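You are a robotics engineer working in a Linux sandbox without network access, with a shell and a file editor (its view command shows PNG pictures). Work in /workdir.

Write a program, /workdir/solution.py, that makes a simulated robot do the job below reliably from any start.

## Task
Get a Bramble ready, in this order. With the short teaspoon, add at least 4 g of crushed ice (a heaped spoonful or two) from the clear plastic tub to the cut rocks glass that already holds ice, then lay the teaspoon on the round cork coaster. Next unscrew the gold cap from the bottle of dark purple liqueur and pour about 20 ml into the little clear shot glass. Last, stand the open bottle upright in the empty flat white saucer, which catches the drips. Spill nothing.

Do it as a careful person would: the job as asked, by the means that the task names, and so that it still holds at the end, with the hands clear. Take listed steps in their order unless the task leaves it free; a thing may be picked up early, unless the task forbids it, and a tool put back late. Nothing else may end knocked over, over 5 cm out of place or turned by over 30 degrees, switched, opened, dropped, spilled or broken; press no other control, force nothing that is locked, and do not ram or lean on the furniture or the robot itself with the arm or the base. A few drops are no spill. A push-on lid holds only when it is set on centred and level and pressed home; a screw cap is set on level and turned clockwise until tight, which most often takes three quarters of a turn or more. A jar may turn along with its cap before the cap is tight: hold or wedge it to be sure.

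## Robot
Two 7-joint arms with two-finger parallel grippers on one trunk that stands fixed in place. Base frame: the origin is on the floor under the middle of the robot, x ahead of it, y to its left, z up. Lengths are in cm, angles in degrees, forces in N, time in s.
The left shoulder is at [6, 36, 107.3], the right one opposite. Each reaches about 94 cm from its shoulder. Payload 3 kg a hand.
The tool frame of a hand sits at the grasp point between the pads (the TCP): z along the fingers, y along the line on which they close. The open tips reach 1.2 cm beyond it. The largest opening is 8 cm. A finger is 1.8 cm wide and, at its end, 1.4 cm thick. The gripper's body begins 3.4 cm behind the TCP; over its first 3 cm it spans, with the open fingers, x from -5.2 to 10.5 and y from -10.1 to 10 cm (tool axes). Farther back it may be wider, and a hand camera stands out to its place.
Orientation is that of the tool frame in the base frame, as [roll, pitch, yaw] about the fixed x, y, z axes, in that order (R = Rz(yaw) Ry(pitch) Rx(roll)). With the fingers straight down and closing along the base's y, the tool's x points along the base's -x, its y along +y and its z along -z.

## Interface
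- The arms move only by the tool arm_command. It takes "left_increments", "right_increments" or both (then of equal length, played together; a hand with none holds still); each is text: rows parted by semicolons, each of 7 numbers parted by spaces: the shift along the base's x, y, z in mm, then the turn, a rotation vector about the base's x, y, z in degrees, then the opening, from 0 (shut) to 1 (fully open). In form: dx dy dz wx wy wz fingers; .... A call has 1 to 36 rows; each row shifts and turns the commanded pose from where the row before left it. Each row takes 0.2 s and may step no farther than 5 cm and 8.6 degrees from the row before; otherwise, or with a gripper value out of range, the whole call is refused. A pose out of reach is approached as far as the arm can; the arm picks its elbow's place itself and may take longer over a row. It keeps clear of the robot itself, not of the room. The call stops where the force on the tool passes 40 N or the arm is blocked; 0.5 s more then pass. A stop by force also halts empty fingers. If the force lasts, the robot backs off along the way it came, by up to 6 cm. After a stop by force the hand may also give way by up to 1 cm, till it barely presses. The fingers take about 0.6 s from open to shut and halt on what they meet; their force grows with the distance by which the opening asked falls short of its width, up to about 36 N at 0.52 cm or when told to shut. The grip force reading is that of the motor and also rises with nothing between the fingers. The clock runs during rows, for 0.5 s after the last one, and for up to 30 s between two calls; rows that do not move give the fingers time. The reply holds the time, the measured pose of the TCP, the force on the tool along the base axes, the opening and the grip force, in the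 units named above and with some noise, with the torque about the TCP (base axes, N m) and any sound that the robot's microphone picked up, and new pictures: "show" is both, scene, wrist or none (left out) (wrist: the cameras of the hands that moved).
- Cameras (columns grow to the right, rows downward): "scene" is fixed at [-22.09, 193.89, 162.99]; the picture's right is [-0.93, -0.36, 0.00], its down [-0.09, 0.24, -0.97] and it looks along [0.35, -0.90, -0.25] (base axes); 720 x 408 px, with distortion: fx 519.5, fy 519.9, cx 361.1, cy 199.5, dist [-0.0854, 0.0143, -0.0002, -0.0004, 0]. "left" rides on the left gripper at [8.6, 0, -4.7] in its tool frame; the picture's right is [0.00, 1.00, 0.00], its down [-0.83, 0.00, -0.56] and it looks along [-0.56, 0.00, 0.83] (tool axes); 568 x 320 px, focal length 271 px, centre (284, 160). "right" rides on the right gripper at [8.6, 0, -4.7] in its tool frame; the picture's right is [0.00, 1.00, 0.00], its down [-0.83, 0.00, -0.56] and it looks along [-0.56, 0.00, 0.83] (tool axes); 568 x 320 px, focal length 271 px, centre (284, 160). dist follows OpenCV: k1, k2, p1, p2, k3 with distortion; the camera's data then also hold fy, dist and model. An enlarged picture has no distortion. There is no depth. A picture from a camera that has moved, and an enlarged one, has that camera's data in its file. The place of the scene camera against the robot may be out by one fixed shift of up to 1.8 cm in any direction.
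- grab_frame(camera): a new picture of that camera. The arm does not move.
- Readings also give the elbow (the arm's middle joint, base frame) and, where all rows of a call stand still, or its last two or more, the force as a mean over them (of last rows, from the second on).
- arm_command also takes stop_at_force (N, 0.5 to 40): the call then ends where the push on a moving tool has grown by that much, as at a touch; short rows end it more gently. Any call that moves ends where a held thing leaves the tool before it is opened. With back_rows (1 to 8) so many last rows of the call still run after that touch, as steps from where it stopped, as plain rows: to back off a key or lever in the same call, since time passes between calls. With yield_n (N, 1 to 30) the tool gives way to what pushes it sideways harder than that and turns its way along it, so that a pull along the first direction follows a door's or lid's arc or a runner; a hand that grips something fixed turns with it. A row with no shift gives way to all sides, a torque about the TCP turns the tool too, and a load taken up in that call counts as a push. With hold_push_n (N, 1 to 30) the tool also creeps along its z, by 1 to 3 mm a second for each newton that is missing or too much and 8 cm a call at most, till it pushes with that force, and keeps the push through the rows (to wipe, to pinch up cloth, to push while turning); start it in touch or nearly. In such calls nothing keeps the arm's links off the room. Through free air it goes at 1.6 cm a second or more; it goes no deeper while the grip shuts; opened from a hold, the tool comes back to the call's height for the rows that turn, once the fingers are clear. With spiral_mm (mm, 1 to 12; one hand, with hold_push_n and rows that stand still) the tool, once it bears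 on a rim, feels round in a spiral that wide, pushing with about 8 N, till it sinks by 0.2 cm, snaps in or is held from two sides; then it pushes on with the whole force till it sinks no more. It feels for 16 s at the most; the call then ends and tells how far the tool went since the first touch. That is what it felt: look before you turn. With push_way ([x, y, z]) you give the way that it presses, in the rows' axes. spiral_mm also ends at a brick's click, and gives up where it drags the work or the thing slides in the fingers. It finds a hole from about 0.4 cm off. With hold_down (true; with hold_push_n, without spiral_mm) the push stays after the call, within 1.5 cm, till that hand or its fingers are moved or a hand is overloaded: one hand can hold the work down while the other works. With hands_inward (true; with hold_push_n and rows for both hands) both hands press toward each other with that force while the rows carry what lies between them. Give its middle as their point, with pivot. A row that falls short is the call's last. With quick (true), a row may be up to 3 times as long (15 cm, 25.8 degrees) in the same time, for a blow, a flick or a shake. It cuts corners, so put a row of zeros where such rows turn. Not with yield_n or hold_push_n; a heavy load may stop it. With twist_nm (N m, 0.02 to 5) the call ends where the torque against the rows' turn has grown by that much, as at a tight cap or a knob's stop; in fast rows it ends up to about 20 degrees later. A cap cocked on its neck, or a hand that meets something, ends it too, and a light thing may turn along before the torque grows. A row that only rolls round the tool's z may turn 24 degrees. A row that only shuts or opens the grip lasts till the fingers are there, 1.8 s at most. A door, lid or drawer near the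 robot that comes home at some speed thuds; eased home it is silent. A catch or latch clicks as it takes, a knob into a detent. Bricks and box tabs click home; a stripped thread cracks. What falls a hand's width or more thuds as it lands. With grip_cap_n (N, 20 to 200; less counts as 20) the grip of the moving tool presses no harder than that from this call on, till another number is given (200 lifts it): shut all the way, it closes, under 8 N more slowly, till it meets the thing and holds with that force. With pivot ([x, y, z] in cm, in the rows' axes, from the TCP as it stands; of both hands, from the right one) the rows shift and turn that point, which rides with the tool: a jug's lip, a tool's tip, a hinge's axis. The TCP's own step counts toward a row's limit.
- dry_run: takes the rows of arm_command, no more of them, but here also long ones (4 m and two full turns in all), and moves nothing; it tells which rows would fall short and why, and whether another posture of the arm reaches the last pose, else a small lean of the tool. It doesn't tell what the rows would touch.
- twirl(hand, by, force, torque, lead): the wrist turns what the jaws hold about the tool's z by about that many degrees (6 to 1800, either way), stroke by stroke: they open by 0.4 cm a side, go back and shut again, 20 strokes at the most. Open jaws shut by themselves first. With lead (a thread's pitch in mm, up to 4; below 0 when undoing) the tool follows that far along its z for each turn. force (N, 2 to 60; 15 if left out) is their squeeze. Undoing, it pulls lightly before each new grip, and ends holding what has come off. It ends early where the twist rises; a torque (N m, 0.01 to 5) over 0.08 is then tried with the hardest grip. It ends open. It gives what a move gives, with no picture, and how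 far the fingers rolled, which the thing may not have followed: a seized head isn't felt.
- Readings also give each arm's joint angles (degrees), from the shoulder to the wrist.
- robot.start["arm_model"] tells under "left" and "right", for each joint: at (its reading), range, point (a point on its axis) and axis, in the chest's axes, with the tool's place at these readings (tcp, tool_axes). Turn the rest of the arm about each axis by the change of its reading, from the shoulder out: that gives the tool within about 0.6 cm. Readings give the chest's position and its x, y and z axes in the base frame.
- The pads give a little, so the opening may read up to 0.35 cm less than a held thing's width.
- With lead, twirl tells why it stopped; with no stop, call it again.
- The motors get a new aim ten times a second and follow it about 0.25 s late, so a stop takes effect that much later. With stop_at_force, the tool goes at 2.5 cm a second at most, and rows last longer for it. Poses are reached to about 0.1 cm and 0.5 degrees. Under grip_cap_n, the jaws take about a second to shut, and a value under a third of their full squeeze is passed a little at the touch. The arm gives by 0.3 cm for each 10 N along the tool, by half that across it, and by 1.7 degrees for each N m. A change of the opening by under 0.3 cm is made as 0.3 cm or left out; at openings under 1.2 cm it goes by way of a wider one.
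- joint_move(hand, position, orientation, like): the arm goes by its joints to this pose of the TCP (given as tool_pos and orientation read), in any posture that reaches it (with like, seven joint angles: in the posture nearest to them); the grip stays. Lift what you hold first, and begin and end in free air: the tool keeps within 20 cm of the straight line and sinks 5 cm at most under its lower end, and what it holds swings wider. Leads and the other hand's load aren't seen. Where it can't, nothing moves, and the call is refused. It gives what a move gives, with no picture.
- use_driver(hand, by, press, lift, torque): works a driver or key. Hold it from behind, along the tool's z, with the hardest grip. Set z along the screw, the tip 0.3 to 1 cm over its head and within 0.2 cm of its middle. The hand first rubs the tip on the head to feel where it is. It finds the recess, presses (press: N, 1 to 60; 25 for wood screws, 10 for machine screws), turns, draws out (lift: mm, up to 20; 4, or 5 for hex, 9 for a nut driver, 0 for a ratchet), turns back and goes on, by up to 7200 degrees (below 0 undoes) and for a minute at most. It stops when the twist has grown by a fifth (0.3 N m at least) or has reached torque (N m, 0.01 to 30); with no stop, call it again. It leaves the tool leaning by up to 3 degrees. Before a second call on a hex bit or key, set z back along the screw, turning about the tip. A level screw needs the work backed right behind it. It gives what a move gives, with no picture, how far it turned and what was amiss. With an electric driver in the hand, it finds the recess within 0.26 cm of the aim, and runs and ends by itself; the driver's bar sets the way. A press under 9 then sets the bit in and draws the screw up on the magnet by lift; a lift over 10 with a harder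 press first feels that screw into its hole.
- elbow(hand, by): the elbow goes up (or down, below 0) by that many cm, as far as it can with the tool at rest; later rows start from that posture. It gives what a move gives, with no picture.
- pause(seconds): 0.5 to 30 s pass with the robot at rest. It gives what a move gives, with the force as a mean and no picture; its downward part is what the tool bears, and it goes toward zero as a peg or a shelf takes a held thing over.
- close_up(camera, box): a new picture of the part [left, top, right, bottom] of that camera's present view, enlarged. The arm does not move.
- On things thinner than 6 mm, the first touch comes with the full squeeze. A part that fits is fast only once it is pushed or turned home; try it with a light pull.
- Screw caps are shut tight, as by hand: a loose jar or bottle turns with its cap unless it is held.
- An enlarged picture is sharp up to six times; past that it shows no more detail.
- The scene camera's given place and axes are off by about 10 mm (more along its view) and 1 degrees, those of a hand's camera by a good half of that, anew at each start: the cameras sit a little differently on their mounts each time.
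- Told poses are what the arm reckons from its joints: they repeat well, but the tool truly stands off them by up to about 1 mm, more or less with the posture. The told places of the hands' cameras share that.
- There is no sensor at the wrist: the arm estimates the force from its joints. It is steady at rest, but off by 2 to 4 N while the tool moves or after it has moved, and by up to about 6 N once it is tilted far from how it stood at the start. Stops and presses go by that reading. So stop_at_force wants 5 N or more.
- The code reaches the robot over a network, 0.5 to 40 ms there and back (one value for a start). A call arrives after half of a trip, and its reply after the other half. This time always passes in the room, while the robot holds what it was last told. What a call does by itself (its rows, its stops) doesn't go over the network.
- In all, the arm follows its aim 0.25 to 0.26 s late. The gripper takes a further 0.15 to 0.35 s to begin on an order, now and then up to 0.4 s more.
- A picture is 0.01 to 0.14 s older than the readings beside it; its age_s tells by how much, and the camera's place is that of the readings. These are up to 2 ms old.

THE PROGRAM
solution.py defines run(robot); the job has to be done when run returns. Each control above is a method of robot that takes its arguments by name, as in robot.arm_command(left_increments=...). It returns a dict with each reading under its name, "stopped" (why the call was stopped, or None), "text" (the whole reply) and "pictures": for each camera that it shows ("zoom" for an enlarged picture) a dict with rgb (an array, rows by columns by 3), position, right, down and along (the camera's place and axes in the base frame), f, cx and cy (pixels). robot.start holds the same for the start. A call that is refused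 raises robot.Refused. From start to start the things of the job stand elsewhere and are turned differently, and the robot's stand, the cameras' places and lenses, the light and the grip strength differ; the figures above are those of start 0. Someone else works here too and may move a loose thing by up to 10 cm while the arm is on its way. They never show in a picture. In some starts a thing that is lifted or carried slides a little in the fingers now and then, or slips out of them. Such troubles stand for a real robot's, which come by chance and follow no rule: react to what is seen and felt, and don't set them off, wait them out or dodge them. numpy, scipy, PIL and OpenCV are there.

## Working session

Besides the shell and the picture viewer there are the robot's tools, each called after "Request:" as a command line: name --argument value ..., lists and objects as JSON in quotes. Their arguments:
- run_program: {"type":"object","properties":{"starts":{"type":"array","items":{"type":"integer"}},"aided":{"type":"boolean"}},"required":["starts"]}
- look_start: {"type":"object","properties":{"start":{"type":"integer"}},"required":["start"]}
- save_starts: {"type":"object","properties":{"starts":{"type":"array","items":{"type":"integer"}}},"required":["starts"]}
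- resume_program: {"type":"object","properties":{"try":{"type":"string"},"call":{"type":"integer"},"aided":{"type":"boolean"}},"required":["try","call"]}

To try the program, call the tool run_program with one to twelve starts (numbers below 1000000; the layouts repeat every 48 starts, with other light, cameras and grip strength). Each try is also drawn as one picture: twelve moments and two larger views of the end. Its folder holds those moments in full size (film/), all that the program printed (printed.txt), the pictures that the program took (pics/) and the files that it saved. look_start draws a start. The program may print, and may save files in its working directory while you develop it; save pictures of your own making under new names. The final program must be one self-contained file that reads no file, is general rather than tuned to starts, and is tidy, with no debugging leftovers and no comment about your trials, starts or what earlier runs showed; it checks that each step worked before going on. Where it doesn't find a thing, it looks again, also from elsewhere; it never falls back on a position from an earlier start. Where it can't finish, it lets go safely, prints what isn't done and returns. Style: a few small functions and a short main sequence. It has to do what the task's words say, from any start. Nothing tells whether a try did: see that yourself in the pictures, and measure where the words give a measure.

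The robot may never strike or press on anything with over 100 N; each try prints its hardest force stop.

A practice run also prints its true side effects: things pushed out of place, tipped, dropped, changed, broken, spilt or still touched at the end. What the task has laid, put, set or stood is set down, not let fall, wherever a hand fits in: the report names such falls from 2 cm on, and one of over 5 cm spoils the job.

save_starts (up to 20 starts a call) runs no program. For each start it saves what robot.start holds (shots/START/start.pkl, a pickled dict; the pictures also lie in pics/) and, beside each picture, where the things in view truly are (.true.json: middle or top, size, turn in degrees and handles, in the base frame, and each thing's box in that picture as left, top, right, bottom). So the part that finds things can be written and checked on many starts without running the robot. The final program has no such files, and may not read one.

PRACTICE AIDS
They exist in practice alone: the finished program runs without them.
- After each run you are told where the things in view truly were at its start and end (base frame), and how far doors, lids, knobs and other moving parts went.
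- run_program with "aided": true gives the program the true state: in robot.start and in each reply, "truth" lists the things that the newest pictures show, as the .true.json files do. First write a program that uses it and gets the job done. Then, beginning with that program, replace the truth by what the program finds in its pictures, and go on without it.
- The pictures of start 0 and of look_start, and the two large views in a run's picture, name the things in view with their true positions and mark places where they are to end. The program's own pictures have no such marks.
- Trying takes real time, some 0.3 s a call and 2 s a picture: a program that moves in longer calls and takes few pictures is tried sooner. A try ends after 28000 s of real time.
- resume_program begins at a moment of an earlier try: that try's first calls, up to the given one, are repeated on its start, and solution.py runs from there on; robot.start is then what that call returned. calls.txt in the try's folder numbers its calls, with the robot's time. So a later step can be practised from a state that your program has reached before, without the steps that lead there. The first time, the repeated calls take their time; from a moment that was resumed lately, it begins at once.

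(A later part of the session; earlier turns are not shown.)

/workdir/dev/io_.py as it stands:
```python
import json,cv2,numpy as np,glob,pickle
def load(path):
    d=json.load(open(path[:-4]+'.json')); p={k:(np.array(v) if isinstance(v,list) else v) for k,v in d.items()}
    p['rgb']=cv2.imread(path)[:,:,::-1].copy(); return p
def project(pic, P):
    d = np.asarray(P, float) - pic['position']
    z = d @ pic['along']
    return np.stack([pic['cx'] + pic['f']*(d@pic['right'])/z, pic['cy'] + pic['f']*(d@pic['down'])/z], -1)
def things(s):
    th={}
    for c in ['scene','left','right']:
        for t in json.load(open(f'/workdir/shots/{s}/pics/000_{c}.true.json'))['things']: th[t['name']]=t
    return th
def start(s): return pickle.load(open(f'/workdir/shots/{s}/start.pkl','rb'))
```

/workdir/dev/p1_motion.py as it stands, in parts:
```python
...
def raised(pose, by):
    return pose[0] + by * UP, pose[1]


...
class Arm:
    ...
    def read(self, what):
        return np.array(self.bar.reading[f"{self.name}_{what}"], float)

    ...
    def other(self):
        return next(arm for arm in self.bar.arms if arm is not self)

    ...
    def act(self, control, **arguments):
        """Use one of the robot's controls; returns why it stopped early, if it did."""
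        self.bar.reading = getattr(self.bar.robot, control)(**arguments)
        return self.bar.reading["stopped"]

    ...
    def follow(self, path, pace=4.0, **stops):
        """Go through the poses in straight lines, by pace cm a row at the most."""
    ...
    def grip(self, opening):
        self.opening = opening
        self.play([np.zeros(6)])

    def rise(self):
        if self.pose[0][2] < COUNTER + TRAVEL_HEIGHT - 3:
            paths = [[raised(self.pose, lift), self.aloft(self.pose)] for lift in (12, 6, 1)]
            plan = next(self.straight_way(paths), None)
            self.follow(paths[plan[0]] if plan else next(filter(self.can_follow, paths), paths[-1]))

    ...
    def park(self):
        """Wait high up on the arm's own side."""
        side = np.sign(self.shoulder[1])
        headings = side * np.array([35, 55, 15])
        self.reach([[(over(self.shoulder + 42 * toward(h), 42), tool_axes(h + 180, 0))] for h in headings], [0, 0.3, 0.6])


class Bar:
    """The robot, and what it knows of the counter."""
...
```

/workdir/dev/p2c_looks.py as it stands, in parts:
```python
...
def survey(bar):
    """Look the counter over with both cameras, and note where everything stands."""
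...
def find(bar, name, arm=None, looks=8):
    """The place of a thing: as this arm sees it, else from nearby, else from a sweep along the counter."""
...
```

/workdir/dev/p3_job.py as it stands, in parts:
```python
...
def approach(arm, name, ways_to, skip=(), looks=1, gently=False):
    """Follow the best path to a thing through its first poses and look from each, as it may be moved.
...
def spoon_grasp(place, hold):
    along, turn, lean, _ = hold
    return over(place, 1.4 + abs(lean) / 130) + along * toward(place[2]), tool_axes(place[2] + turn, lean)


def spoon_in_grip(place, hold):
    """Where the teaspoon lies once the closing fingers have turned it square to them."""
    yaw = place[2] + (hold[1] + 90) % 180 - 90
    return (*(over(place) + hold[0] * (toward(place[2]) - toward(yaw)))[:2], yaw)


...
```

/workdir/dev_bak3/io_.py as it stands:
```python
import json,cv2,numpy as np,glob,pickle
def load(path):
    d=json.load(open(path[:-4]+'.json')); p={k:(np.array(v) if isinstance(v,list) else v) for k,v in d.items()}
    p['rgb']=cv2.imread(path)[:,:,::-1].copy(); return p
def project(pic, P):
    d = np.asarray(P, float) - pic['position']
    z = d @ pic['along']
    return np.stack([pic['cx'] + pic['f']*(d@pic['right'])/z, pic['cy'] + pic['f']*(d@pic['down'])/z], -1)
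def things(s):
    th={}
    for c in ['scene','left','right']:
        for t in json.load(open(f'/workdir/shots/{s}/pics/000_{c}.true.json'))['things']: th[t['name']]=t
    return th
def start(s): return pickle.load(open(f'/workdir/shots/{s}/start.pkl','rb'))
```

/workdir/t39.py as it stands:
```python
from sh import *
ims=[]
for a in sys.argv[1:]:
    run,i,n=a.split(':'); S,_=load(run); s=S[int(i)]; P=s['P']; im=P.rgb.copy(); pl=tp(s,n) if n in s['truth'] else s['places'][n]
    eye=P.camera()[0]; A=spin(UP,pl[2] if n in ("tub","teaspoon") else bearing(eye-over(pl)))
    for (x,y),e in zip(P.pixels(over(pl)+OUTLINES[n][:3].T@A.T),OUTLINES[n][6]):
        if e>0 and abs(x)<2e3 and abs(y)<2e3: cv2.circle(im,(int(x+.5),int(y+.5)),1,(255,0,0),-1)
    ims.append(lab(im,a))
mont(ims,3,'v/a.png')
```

View /workdir/runs/025_start15/film.png

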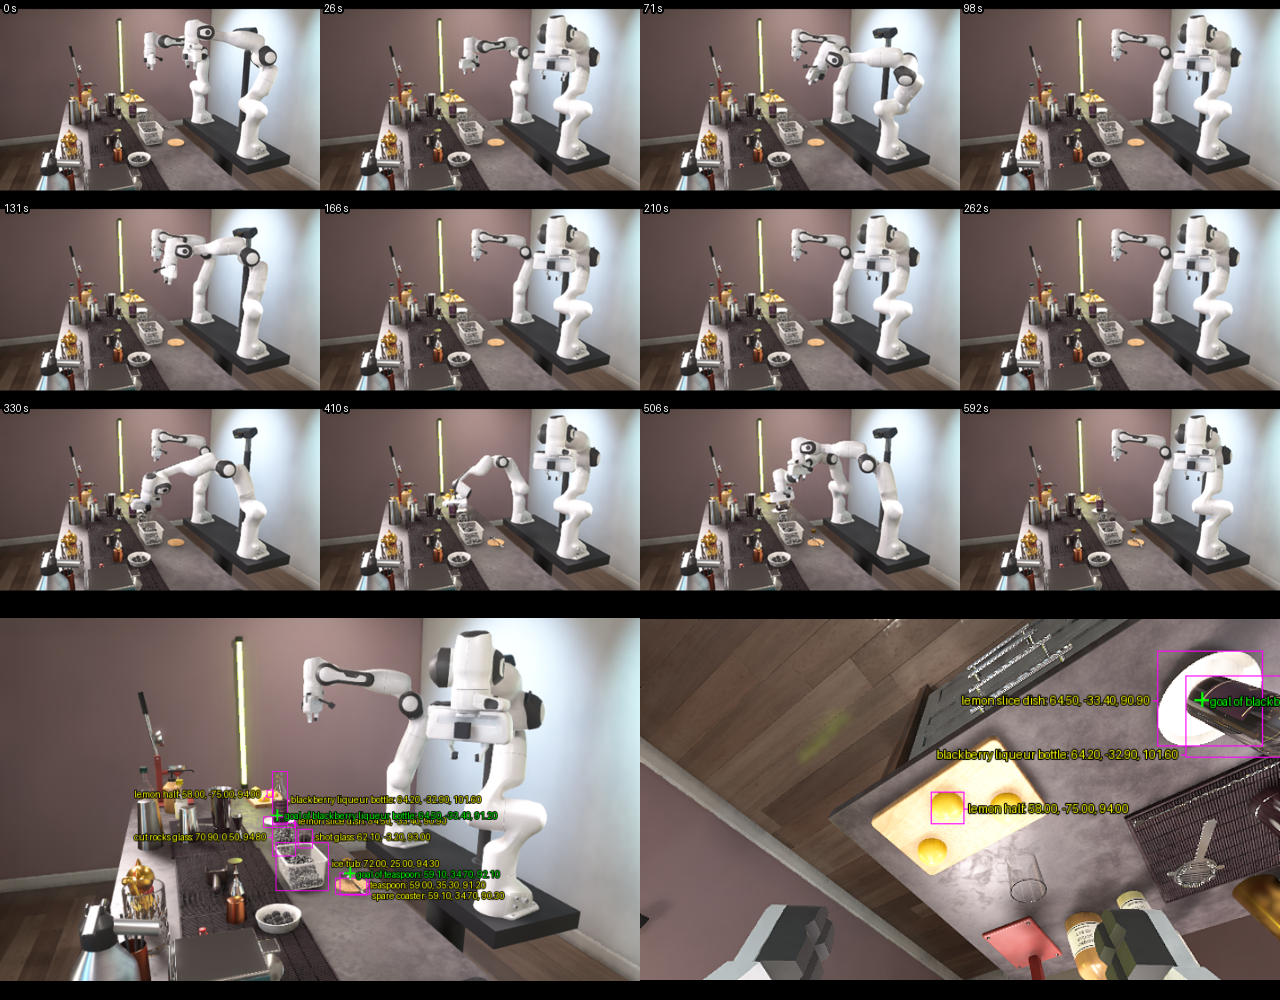

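```bash
cd /workdir && head -c 1500 runs/025_start15/calls.txt; echo; awk '$0 ~ / 1(4[5-9]|5[0-9]|6[0-2])\.[0-9]/ || $0 ~ / (19[4-9]|20[0-5])\.[0-9]/' runs/025_start15/calls.txt | cut -c1-260 | head -50; python3 t39.py 025_start15:17:teaspoon 025_start15:18:teaspoon 025_start15:20:teaspoon 025_start15:21:teaspoon 025_start15:27:teaspoon 025_start15:39:teaspoon
```

```text
1 0.0 s grab_frame
2 0.1 s grab_frame
3 4.6 s joint_move
4 4.6 s dry_run
5 5.4 s arm_command
6 5.4 s grab_frame
7 8.2 s joint_move
8 8.2 s dry_run
9 8.9 s arm_command
10 8.9 s grab_frame
11 11.9 s joint_move
12 11.9 s dry_run
13 12.6 s arm_command
14 12.7 s grab_frame
15 15.7 s joint_move
16 15.7 s dry_run
17 16.4 s arm_command
18 19.1 s joint_move
19 19.1 s dry_run
20 19.8 s arm_command
21 19.8 s grab_frame
22 22.5 s joint_move
23 22.5 s dry_run
24 23.3 s arm_command
25 23.3 s grab_frame
26 25.8 s joint_move
27 25.8 s dry_run
28 26.6 s arm_command
29 26.6 s grab_frame
30 28.9 s joint_move
31 29.0 s dry_run
32 29.7 s arm_command
33 49.2 s joint_move
34 49.2 s dry_run
35 51.1 s arm_command
36 51.1 s grab_frame
37 53.5 s joint_move
38 53.5 s dry_run
39 54.3 s arm_command
40 54.3 s dry_run
41 55.9 s arm_command
42 58.3 s joint_move
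43 58.4 s dry_run
44 59.7 s arm_command
45 59.7 s grab_frame
46 59.9 s close_up
47 60.9 s arm_command
48 60.9 s close_up
49 62.4 s arm_command
50 62.5 s dry_run
51 63.8 s arm_command
52 71.4 s joint_move
53 71.5 s dry_run
54 73.0 s arm_command
55 73.1 s grab_frame
56 76.3 s arm_command
57 76.3 s grab_frame
58 77.7 s arm_command
59 80.1 s arm_command
60 83.7 s arm_command
61 84.8 s arm_command
62 85.9 s arm_command
63 87.7 s arm_command
64 88.8 s arm_command
65 89.9 s arm_command
66 90.0 s dry_run
67 92.5 s arm_command
68 97.6 s joint_move
69 97.6 s dry_run
70 98.3 s arm_command
71 99.2 s joint_move
72 99.2 s dry_run
73 99.9 s arm_command
74 100.7 s jo
112 146.7 s joint_move
113 146.7 s dry_run
114 148.2 s arm_command
115 148.3 s grab_frame
116 150.2 s arm_command
117 150.2 s grab_frame
118 153.2 s arm_command
119 155.7 s arm_command
120 156.8 s arm_command
121 158.0 s arm_command
122 158.1 s dry_run
123 160.4 s arm_command
157 194.3 s arm_command
158 194.4 s grab_frame
159 196.3 s arm_command
160 196.3 s grab_frame
161 197.4 s arm_command
162 199.9 s arm_command
163 201.4 s arm_command
164 202.6 s arm_command
165 202.7 s dry_run
166 205.0 s arm_command
```

View /workdir/v/a.png

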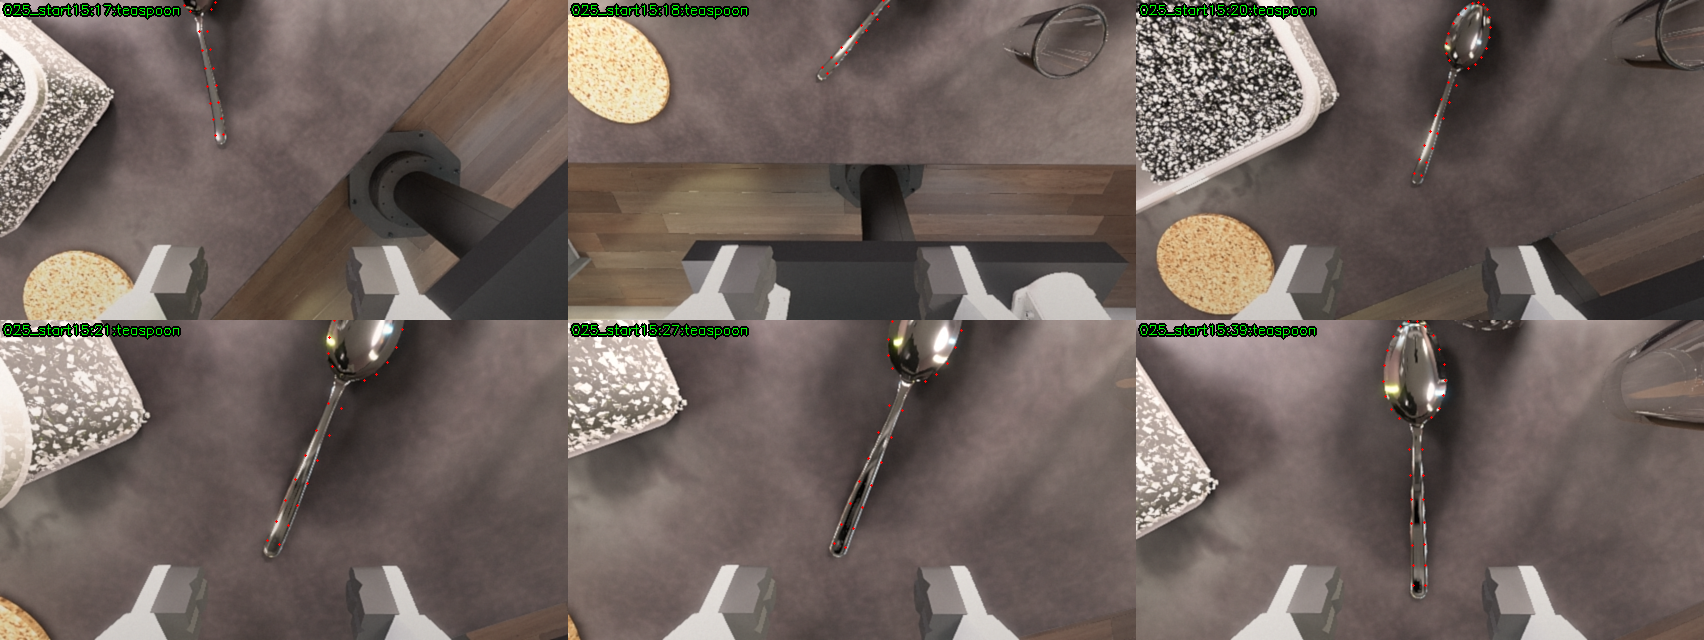

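```bash
cd /workdir && cat dev/e10.py dev/e11.py t64.py; cat t59.py
```

```text
import pickle
def resumed(robot):
    s=pickle.load(open('/workdir/v/state.pkl','rb')); st=pickle.load(open('/workdir/shots/%d/start.pkl'%s['start'],'rb'))
    class R:
        start={**st}; Refused=robot.Refused
        def __getattr__(s,n): return getattr(robot,n)
    bar=Bar(R()); bar.reading=robot.pause(seconds=0.5); arm=[a for a in bar.arms if a.name==s['hand']][0]
    arm.camera_error,arm.held,arm.hold=s['error'],s['held'],s['hold']; arm.other.held,arm.other.hold=s['other'][1:]
    for a in bar.arms: a.opening=0.0 if a.held else float(a.read('width'))/8
    bar.places=s['places']; bar.edge=s['edge']; bar.fence(-60,80)
    return bar,arm
def truth(arm,name):
    r=arm.bar.robot.grab_frame(camera=arm.name); t=[t for t in r['truth'] if t['name']==name]
    return (t[0]['centre'],t[0]['yaw'],t[0]['tilt']) if t else None
def run(robot):
    bar,arm=resumed(robot); place=bar.places['teaspoon']; print(truth(arm,'teaspoon'))
    hold=(-5.5,0,36,0); pose=spoon_grasp(place,hold)
    arm.grip(0.0); arm.follow([raised(pose,1.2)],pace=2.0)
    print(arm.play([(0,0,-1.2,0,0,0)]*14,stop_at_force=6),arm.pose[0]-pose[0],arm.read('contact_force')); print(truth(arm,'teaspoon'))
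    arm.follow([raised(pose,2)]); print(truth(arm,'teaspoon'))
    g=spoon_grasp(place,WORKING_HOLDS[0]); arm.opening=.35; arm.follow([raised(g,2)]); arm.grip(.35); arm.follow([g],pace=.5,stop_at_force=10); arm.grip(0); arm.follow([raised(g,5)]); print(truth(arm,'teaspoon'),arm.read('width'))
from sh import *
import pickle
run=sys.argv[1]; S,_=load(run); s=S[int(sys.argv[2])]; print(s['call'],s['time'],s['who'][-4:],s['hand'])
pickle.dump({**{k:s[k] for k in('hold','held','other','places','edge','error','call','hand')},'start':int(run.split('start')[1])},open(f'/workdir/v/state.pkl','wb'))
"""tipping for forced holds"""
import sys; sys.path.insert(0,'/workdir/dev')
import mock, numpy as np, collections
C=collections.Counter(); F=[]
for k in map(int,sys.argv[1:]):
  for along,lean in ((-2.3,36),(-1.5,25),(-3.2,25),(-2.3,15),(-2.3,46)):
    G=mock.build(k); r=mock.Robot(k,G); bar=G['Bar'](r); G['survey'](bar); arm=bar.arm_for('teaspoon',bar.places['tub']); arm.other.park()
    pl=(*bar.spot(0,7)[:2],bar.edge[2]-90); g=G['spoon_grasp'](pl,(along,0,lean,0)); arm.reach([[G['raised'](g,13)]]); arm.grip(.35); arm.grip(0)
    arm.note_load('teaspoon',G['over'](pl,13),G['spin'](G['UP'],pl[2])); S=G['ice_sites'](arm); step='';
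    try:
        for _ in range(2):
            step='check'; G['check_spoon'](arm); step='scoop'; t=G['scoop'](arm,S); S=[s-G['UP']*(G['apart'](s,t)<2.5) for s in S]; step='tip'; G['tip_into_glass'](arm)
        C['ok']+=1
    except G['Setback'] as e: F.append((k,along,lean,step))
print(C,F)
```

```bash
cd /workdir && cat > dev/e12.py <<'EOF'

def truth(arm,name='teaspoon'):
    t=[t for t in arm.bar.reading.get('truth',[]) if t['name']==name]
    return (np.array(t[0]['centre']),t[0]['yaw'],t[0]['tilt']) if t else None
def run(robot):
    np.set_printoptions(precision=2,suppress=True)
    bar=Bar(robot); survey(bar); arm=bar.arms[0]; arm.other.park()
    seed=int(abs(robot.start['left_tool_pos'][0]*100))
    sets=[[(-2.3,20,0),(-2.3,-20,20),(-5,20,0),(-5,-20,20),(-5,20,40),(-2.3,-40,20),(-2.3,40,0),(-5,-40,0),(1,20,0),(1,-40,20),(-2.3,60,20),(-5,-60,20)]][0]
    for along,skew,lean in sets:
        try:
            arm.grip(0.6)
            holds=[(along,t+s,lean,0) for t in (0,180) for s in (skew,)]
            def grasps(place): return [[raised(spoon_grasp(place,h),up) for up in (13,5,0)] for h in holds],[0,0]
            i,(*_,g)=approach(arm,'teaspoon',grasps,skip=['teaspoon'],looks=2)
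            p=bar.places['teaspoon']; t0=truth(arm)
            arm.follow([g],pace=.5,stop_at_force=10); f0=arm.read('contact_force'); arm.grip(0.0); w=arm.read('width'); t1=truth(arm); f1=arm.read('contact_force')
            arm.act('pause',seconds=1); w2=arm.read('width')
            arm.follow([raised(g,2)],pace=1); t2=truth(arm); w3=arm.read('width')
            print(holds[i],'want %.0f'%spoon_in_grip(p,holds[i])[2],'before',t0,'closed',t1,w,w2,f0,f1,'lifted',t2,w3)
            arm.follow([raised(g,.1)],pace=.5,stop_at_force=10); arm.grip(.4); arm.follow([raised(g,13)]); find(bar,'teaspoon',arm)
        except Setback as e: print((along,skew,lean),e); arm.grip(.6); arm.rise(); find(bar,'teaspoon')
EOF
cat dev/p1_motion.py dev/p2_camera.py dev/p2b_vision.py dev/p2c_looks.py dev/p3_job.py dev/e12.py > solution.py; python3 -c "import ast;ast.parse(open('solution.py').read())"
```

```text
(no output)
```

Request:
run_program --starts '[11,10]' --aided true

```text
start 11: the program crashed; ended at 301 s after 235 calls; force stops 0; side effects: teaspoon on the floor; teaspoon was dropped, not set down; teaspoon was let fall 85 cm into its place; picture: runs/026_start11/film.png
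truly, at the start (base frame, cm): teaspoon middle [53.0, 10.8, 90.7], turned 109.0 degrees; ice tub middle [72.0, 20.0, 94.3], turned 90.0 degrees; cut rocks glass middle [68.2, -4.4, 94.8], turned 164.0 degrees; spare coaster middle [59.9, 36.7, 90.3], turned 90.0 degrees; blackberry liqueur bottle middle [70.3, -19.1, 101.1], turned 57.0 degrees; shot glass middle [57.6, -12.5, 93.0], turned 145.0 degrees; lemon slice dish middle [64.1, -35.6, 90.9], turned -118.0 degrees; lid middle [70.3, -19.1, 111.6], turned 57.0 degrees
truly, at the end (base frame, cm): ice tub middle [72.0, 20.0, 94.3], turned 90.0 degrees; cut rocks glass middle [68.2, -4.4, 94.8], turned 164.0 degrees; spare coaster middle [59.9, 36.7, 90.3], turned 90.0 degrees; blackberry liqueur bottle middle [70.3, -19.1, 101.1], turned 57.0 degrees; shot glass middle [57.6, -12.5, 93.0], turned 145.0 degrees; lemon slice dish middle [64.1, -35.6, 90.9], turned -118.0 degrees; lid middle [70.3, -19.1, 111.6], turned 57.0 degrees; steel shaker middle [89.5, -32.5, 99.8], turned 90.0 degrees; bar spoon middle [81.6, -39.5, 91.4], turned 91.0 degrees; spirit measure middle [84.5, -22.5, 95.4], turned 90.0 degrees; blackberry middle [83.1, 47.9, 92.4], turned -141.0 degrees; blackberry middle [83.1, 45.1, 92.4], turned -72.0 degrees; blackberry middle [85.5, 49.3, 92.4], turned 150.0 degrees; blackberry middle [85.5, 46.5, 92.4], turned 150.0 degrees; blackberry middle [85.5, 43.7, 92.4], turned -30.0 degrees; berry bowl middle [85.5, 46.5, 92.4], turned 90.0 degrees
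10.5, 93.1]), 118.0, 87) 0.2
(-2.3, -20, 20, 0) want 89 before (array([53.5, 11.2, 90.7]), 111.0, 18) closed (array([54.1, 11.4, 91.1]), 99.0, 92) 0.17 0.17 [ 0.9 -3.1  0.7] [-1.2 -4.1 -0.1] lifted (array([54.2, 11.4, 93.2]), 99.0, 92) 0.17
(-5, 20, 0, 0) want 121 before (array([52.9, 11.3, 90.7]), 102.0, 5) closed (array([50.9, 10.9, 90.7]), 111.0, 2) 0.0 0.0 [-0.6 -3.6  1.1] [-0.7 -3.5  2.7] lifted (array([50.9, 10.9, 90.7]), 111.0, 0) 0.0
(-5, -20, 20, 0) want 92 before (array([50.9, 10.9, 90.7]), 111.0, 0) closed (array([51.1, 10.9, 90.7]), 108.0, 3) 0.0 0.0 [-1.6 -3.7  2.4] [-0.6 -4.5  3.4] lifted (array([51. , 10.9, 90.7]), 108.0, 0) 0.0
(-5, 20, 40, 0) want 126 before (array([51.1, 10.9, 90.7]), 108.0, 3) closed (array([50.9, 10.8, 90.7]), 106.0, 4) 0.0 0.0 [ 1.  -3.7  0.9] [ 1.  -3.1  2.8] lifted (array([50.9, 10.8, 90.7]), 106.0, 5) 0.0
(-2.3, -40, 20, 0) want 66 before (array([50.9, 10.8, 90.7]), 106.0, 5) closed (array([52.3, 11. , 91.1]), 75.0, 91) 0.17 0.17 [-0.7 -1.9  2. ] [-0.5 -1.4  2.4] lifted (array([52.4, 11. , 93.1]), 76.0, 92) 0.17
(-2.3, 40, 0, 0) want 128 before (array([51.1, 11.4, 90.7]), 84.0, 13) closed (array([49.2, 11.6, 90.3]), 118.0, 89) 0.17 0.17 [-1.2 -3.1  0.3] [-1.4 -2.8 -0.2] lifted (array([49.1, 11.7, 92.3]), 118.0, 89) 0.17
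(-2.3, 40, 0) the teaspoon is not to be found
Traceback (most recent call last):
  File "solution.py", line 1393, in run
    arm.follow([raised(g,.1)],pace=.5,stop_at_force=10); arm.grip(.4); arm.follow([raised(g,13)]); find(bar,'teaspoon',arm)
                                                                                                   ~~~~^^^^^^^^^^^^^^^^^^^^
  File "solution.py", line 801, in find
    raise Setback(f"the {name} is not to be found")
<run_path>.Setback: the teaspoon is not to be found

During handling of the above exception, another exception occurred:

Traceback (most recent call last):
  File "solution.py", line 1394, in run
    except Setback as e: print((along,skew,lean),e); arm.grip(.6); arm.rise(); find(bar,'teaspoon')
                                                                               ~~~~^^^^^^^^^^^^^^^^
  File "solution.py", line 801, in find
    raise Setback(f"the {name} is not to be found")
<run_path>.Setback: the teaspoon is not to be found

start 10: the program ran to its end; ended at 528 s after 451 calls; force stops 0; side effects: teaspoon on the floor; picture: runs/026_start10/film.png
truly, at the start (base frame, cm): teaspoon middle [59.3, 21.4, 90.7], turned -121.0 degrees; ice tub middle [77.0, 25.0, 94.3], turned 90.0 degrees; cut rocks glass middle [75.9, 6.5, 94.8], turned -127.0 degrees; spare coaster middle [61.7, 39.7, 90.3], turned -66.0 degrees; blackberry liqueur bottle middle [78.9, -35.7, 101.1], turned -19.0 degrees; shot glass middle [70.3, -11.4, 93.0], turned -82.0 degrees; lemon slice dish middle [60.3, -46.3, 90.9], turned 109.0 degrees; lid middle [78.9, -35.7, 111.6], turned -19.0 degrees
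truly, at the end (base frame, cm): ice tub middle [77.0, 25.0, 94.3], turned 90.0 degrees; cut rocks glass middle [75.9, 6.5, 94.8], turned -127.0 degrees; spare coaster middle [61.7, 39.7, 90.3], turned -66.0 degrees; blackberry liqueur bottle middle [78.9, -35.7, 101.1], turned -19.0 degrees; shot glass middle [70.3, -11.4, 93.0], turned -82.0 degrees; lemon slice dish middle [60.3, -46.3, 90.9], turned 109.0 degrees; blackberry middle [88.1, 50.1, 92.4], turned -72.0 degrees; blackberry middle [88.1, 52.9, 92.4], turned -141.0 degrees; blackberry middle [90.5, 48.7, 92.4], turned -30.0 degrees; blackberry middle [90.5, 51.5, 92.4], turned 150.0 degrees; berry bowl middle [90.5, 51.5, 92.4], turned 90.0 degrees
truly, parts that move: kitchen scale tare button slides from 0 (shut) to 2 (open) mm: -0 at the start, -0 to -0 on the way, -0 at the end; right glass cupboard door turns from 0 (shut) to 108 (open) degrees: 0 at the start, 0 to 0 on the way, 0 at the end
(-2.3, 20, 0) the left arm has no clear way
(-2.3, 160, 20, 0) want -139 before (array([59.3, 21.4, 90.7]), -121.0, 0) closed (array([58.8, 21.9, 91.1]), -129.0, 92) 0.16 0.16 [-0.3  0.8 -0.5] [0.  0.1 0.8] lifted (array([58.8, 21.9, 93.1]), -129.0, 91) 0.16
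(-5, 20, 0) the left arm has no clear way
(-5, 160, 20, 0) want -141 before (array([59.7, 21.3, 90.7]), -123.0, 13) closed (array([58.7, 21.7, 91.2]), -136.0, 88) 0.16 0.16 [ 0.6 -0.3 -0.9] [0.3 0.8 1.2] lifted (array([58.6, 21.8, 93.1]), -136.0, 88) 0.16
(-5, 200, 40, 0) want -115 before (array([57.5, 22.8, 90.7]), -141.0, 9) closed (array([57.4, 22.9, 90.7]), -137.0, 3) 0.0 0.0 [-2.4  1.5 -0.1] [0.5 1.5 2.2] lifted (array([57.3, 22.9, 90.7]), -137.0, 5) 0.0
(-2.3, -40, 20, 0) want -175 before (array([57.3, 22.9, 90.7]), -137.0, 5) closed (array([56.3, 24. , 90.4]), -165.0, 93) 0.16 0.16 [2.4 0.9 1.5] [2.5 1.  1.8] lifted (array([56.3, 24. , 92.3]), -165.0, 93) 0.16
(-2.3, 40, 0) the left arm has no clear way
(-5, -40, 0, 0) want -139 before (array([31.1, 17.7,  0.8]), 37.0, 176) closed (array([31.1, 17.7,  0.8]), 37.0, 176) 0.0 0.0 [1.5 0.  2.3] [1.7 0.1 2.3] lifted (array([31.1, 17.7,  0.8]), 37.0, 176) 0.0
(1, 20, 0) the teaspoon is not to be found
(1, 140, 20, 0) want -301 before (array([31.1, 17.7,  0.8]), 37.0, 176) closed (array([31.1, 17.7,  0.8]), 37.0, 176) 0.0 0.0 [3.2 0.8 2.3] [3.1 1.1 2.3] lifted (array([31.1, 17.7,  0.8]), 37.0, 176) 0.0
(-2.3, 60, 20, 0) want -201 before (array([31.1, 17.7,  0.8]), 37.0, 176) closed (array([31.1, 17.7,  0.8]), 37.0, 176) 0.0 0.0 [ 1.5 -0.7  0.7] [ 1.5 -0.4  0.7] lifted (array([31.1, 17.7,  0.8]), 37.0, 176) 0.0
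(-5, 120, 20, 0) want -322 before (array([31.1, 17.7,  0.8]), 37.0, 176) closed (array([31.1, 17.7,  0.8]), 37.0, 176) 0.0 0.0 [2.5 1.5 1.9] [2.6 1.6 2. ] lifted (array([31.1, 17.7,  0.8]), 37.0, 176) 0.0
```

```bash
cd /workdir && grep -h "refit empty bowl False" runs/02[35]_*/log.txt | head; cat dev/mock.py | head -120; ls t*.py | tr '\n' ' '
```

```text
"""kinematic mock: python3 dev/mock.py starts..."""
import sys,time,traceback; sys.path.insert(0,'/workdir/dev')
import numpy as np
from scipy.spatial.transform import Rotation
from io_ import things,start
NAMES={'teaspoon':'teaspoon','ice tub':'tub','cut rocks glass':'rocks glass','spare coaster':'coaster','blackberry liqueur bottle':'bottle','shot glass':'shot glass','lemon slice dish':'saucer'}
def build(s):
    G={}
    exec(open('/workdir/dev/p1_motion.py').read(),G)
    exec(open('/workdir/dev/p2_camera.py').read(),G)
    T=things(s)
    exec(open('/workdir/dev/trace.py').read(),G); G['VERBOSE'][0]=V
    def survey(bar):
        G['BAR']=bar
        bar.places={v:(*T[k]['centre'][:2],T[k]['yaw'] if v in('tub','teaspoon') else 0) for k,v in NAMES.items()}
        t=bar.places['tub']; h=(t[2]%180)-90
        bar.edge=(*(G['over'](t)-24*G['toward'](h))[:2],h); al=[bar.along_and_depth(q)[0] for q in bar.places.values()]; bar.fence(min(al)-25,max(80,max(a+G['SHAPES'][n][0] for a,n in zip(al,bar.places))+3))
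    exec(open('/workdir/dev/p2b_vision.py').read(),G); exec(open('/workdir/dev/p2c_looks.py').read(),G)
    G['survey']=survey
    G['find']=lambda bar,name,arm=None,looks=8: bar.places[name]
    G['sight']=lambda *a: True
    G['snapshot']=G['close_up']=G['refit']=lambda *a: None
    G['shifted']=lambda P,n,e,*a:(e,n=='cap')
    G['ice_sites']=lambda arm:[np.array([x,y,z]) for x,y,z in[(x,y,z) for (x,y),z in zip(G['product']((-4,-3,-2,0,2,3,4),(-2,0,2)),(6.6,6.,5.8,6.4,6.,5.8,5.8,5.6,5.,4.8,4.6,4.2,4.2,3.8,2.8,4.,2.8,2.8,3.4,2.8,2.8))]]
    L=[0]
    def sl(arm):
        if traceback.extract_stack()[-2].name=='recover': return 0
        L[0]^=1; return L[0]
    G['spoonfuls']=sl
    exec(compile(open('/workdir/dev/p3_job.py').read(),'/workdir/dev/p3_job.py','exec'),G)
    G['trickle']=lambda holder,watcher,glass,way,t: (print('   way',way,holder.read('joint angles').round(),watcher.read('joint angles').round()) if V else 0, holder.follow([G['pouring_pose'](holder,glass,way,90)]))
    return G
class Robot:
    class Refused(Exception): pass
    def __init__(s,k,G):
        s.start=start(k); s.G=G; s.r={a:b for a,b in s.start.items() if a!='pictures'}; s.r['stopped']=None
        s.L={h:G['Linkage'](s.start,h) for h in('left','right')}
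    def set(s,h,q):
        p,R,_,_=s.L[h].forward(q[None]); s.r=dict(s.r)
        s.r[h+'_joint angles']=q; s.r[h+'_tool_pos']=p[0]; s.r[h+'_orientation']=Rotation.from_matrix(R[0]).as_euler('xyz',degrees=True)
    def arm_command(s,left_increments=None,right_increments=None,**kw):
        h='left' if left_increments else 'right'
        rows=np.array([[float(v) for v in r.split()] for r in (left_increments or right_increments).split(';')])
        p=np.array(s.r[h+'_tool_pos']); R=Rotation.from_euler('xyz',s.r[h+'_orientation'],degrees=True).as_matrix(); q=np.array(s.r[h+'_joint angles'])[None]
        for r in rows:
            assert np.linalg.norm(r[:3])<=50 and np.linalg.norm(r[3:6])<=8.6
            p=p+r[:3]/10; R=Rotation.from_rotvec(r[3:6],degrees=True).as_matrix()@R
            q,ok=s.L[h].solve(q,p[None],R[None],3,7)
        s.set(h,q[0]); o=rows[-1][6]; w=s.r[h+'_width']
        if o>0: s.r[h+'_width']=8*o
        elif w>7.9: s.r[h+'_width']=5.8
        elif abs(w-4.8)<.01: s.r[h+'_width']=2.7
        elif abs(w-2.8)<.01: s.r[h+'_width']=.6
        s.r['time']+=.5+.2*len(rows); return s.r
    def dry_run(s,left_increments=None,right_increments=None):
        h='left' if left_increments else 'right'
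        rows=np.array([[float(v) for v in r.split()] for r in (left_increments or right_increments).split(';')])
        p=np.array(s.r[h+'_tool_pos']); R=Rotation.from_euler('xyz',s.r[h+'_orientation'],degrees=True).as_matrix(); q=np.array(s.r[h+'_joint angles'])[None]
        for k,r in enumerate(rows):
            n=int(max(np.linalg.norm(r[:3])/25,np.linalg.norm(r[3:6])/6))+1
            for _ in range(n):
                p=p+r[:3]/10/n; R=Rotation.from_rotvec(r[3:6]/n,degrees=True).as_matrix()@R
                q,ok=s.L[h].solve(q,p[None],R[None],3,7)
                if not ok[0]: return {h+' hand would fall short':'row %d'%k,'text':'row %d'%k}
        return {}
    def joint_move(s,hand,position,orientation,like):
        s.set(hand,np.array(like)); s.r['time']+=2.5; return s.r
    def pause(s,seconds): return s.r
    def twirl(s,hand,**kw): s.r=dict(s.r); s.r[hand+'_width']=2.98; s.r['time']+=33; return s.r
V='-v' in sys.argv
if __name__=='__main__':
    import io,contextlib
    for k in [int(a) for a in sys.argv[1:] if a!='-v']:
        G=build(k); r=Robot(k,G); t=time.time(); buf=io.StringIO()
        try:
            with contextlib.redirect_stdout(sys.stdout if V else buf): G['run'](r)
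            print(k,'ok' if 'Not done' not in buf.getvalue() else 'FAIL',round(r.r['time']),'cpu %.0f'%(time.time()-t),[l for l in buf.getvalue().split('\n') if l[:4] in('Setb','Not ')],flush=True)
        except Exception as e:
            tb=traceback.extract_tb(e.__traceback__)
            print(k,'FAIL',repr(e),[f'{f.name}:{f.lineno}' for f in tb[2:]],flush=True)
t1.py t10.py t11.py t12.py t13.py t14.py t15.py t16.py t17.py t18.py t19.py t2.py t20.py t21.py t22.py t23.py t24.py t25.py t26.py t27.py t28.py t29.py t3.py t30.py t31.py t32.py t33.py t34.py t35.py t36.py t37.py t38.py t39.py t4.py t40.py t41.py t42.py t43.py t44.py t45.py t46.py t47.py t48.py t49.py t5.py t50.py t51.py t52.py t53.py t54.py t55.py t56.py t57.py t58.py t59.py t6.py t60.py t61.py t62.py t63.py t64.py t65.py t66.py t67.py t68.py t69.py t7.py t8.py t9.py 
```

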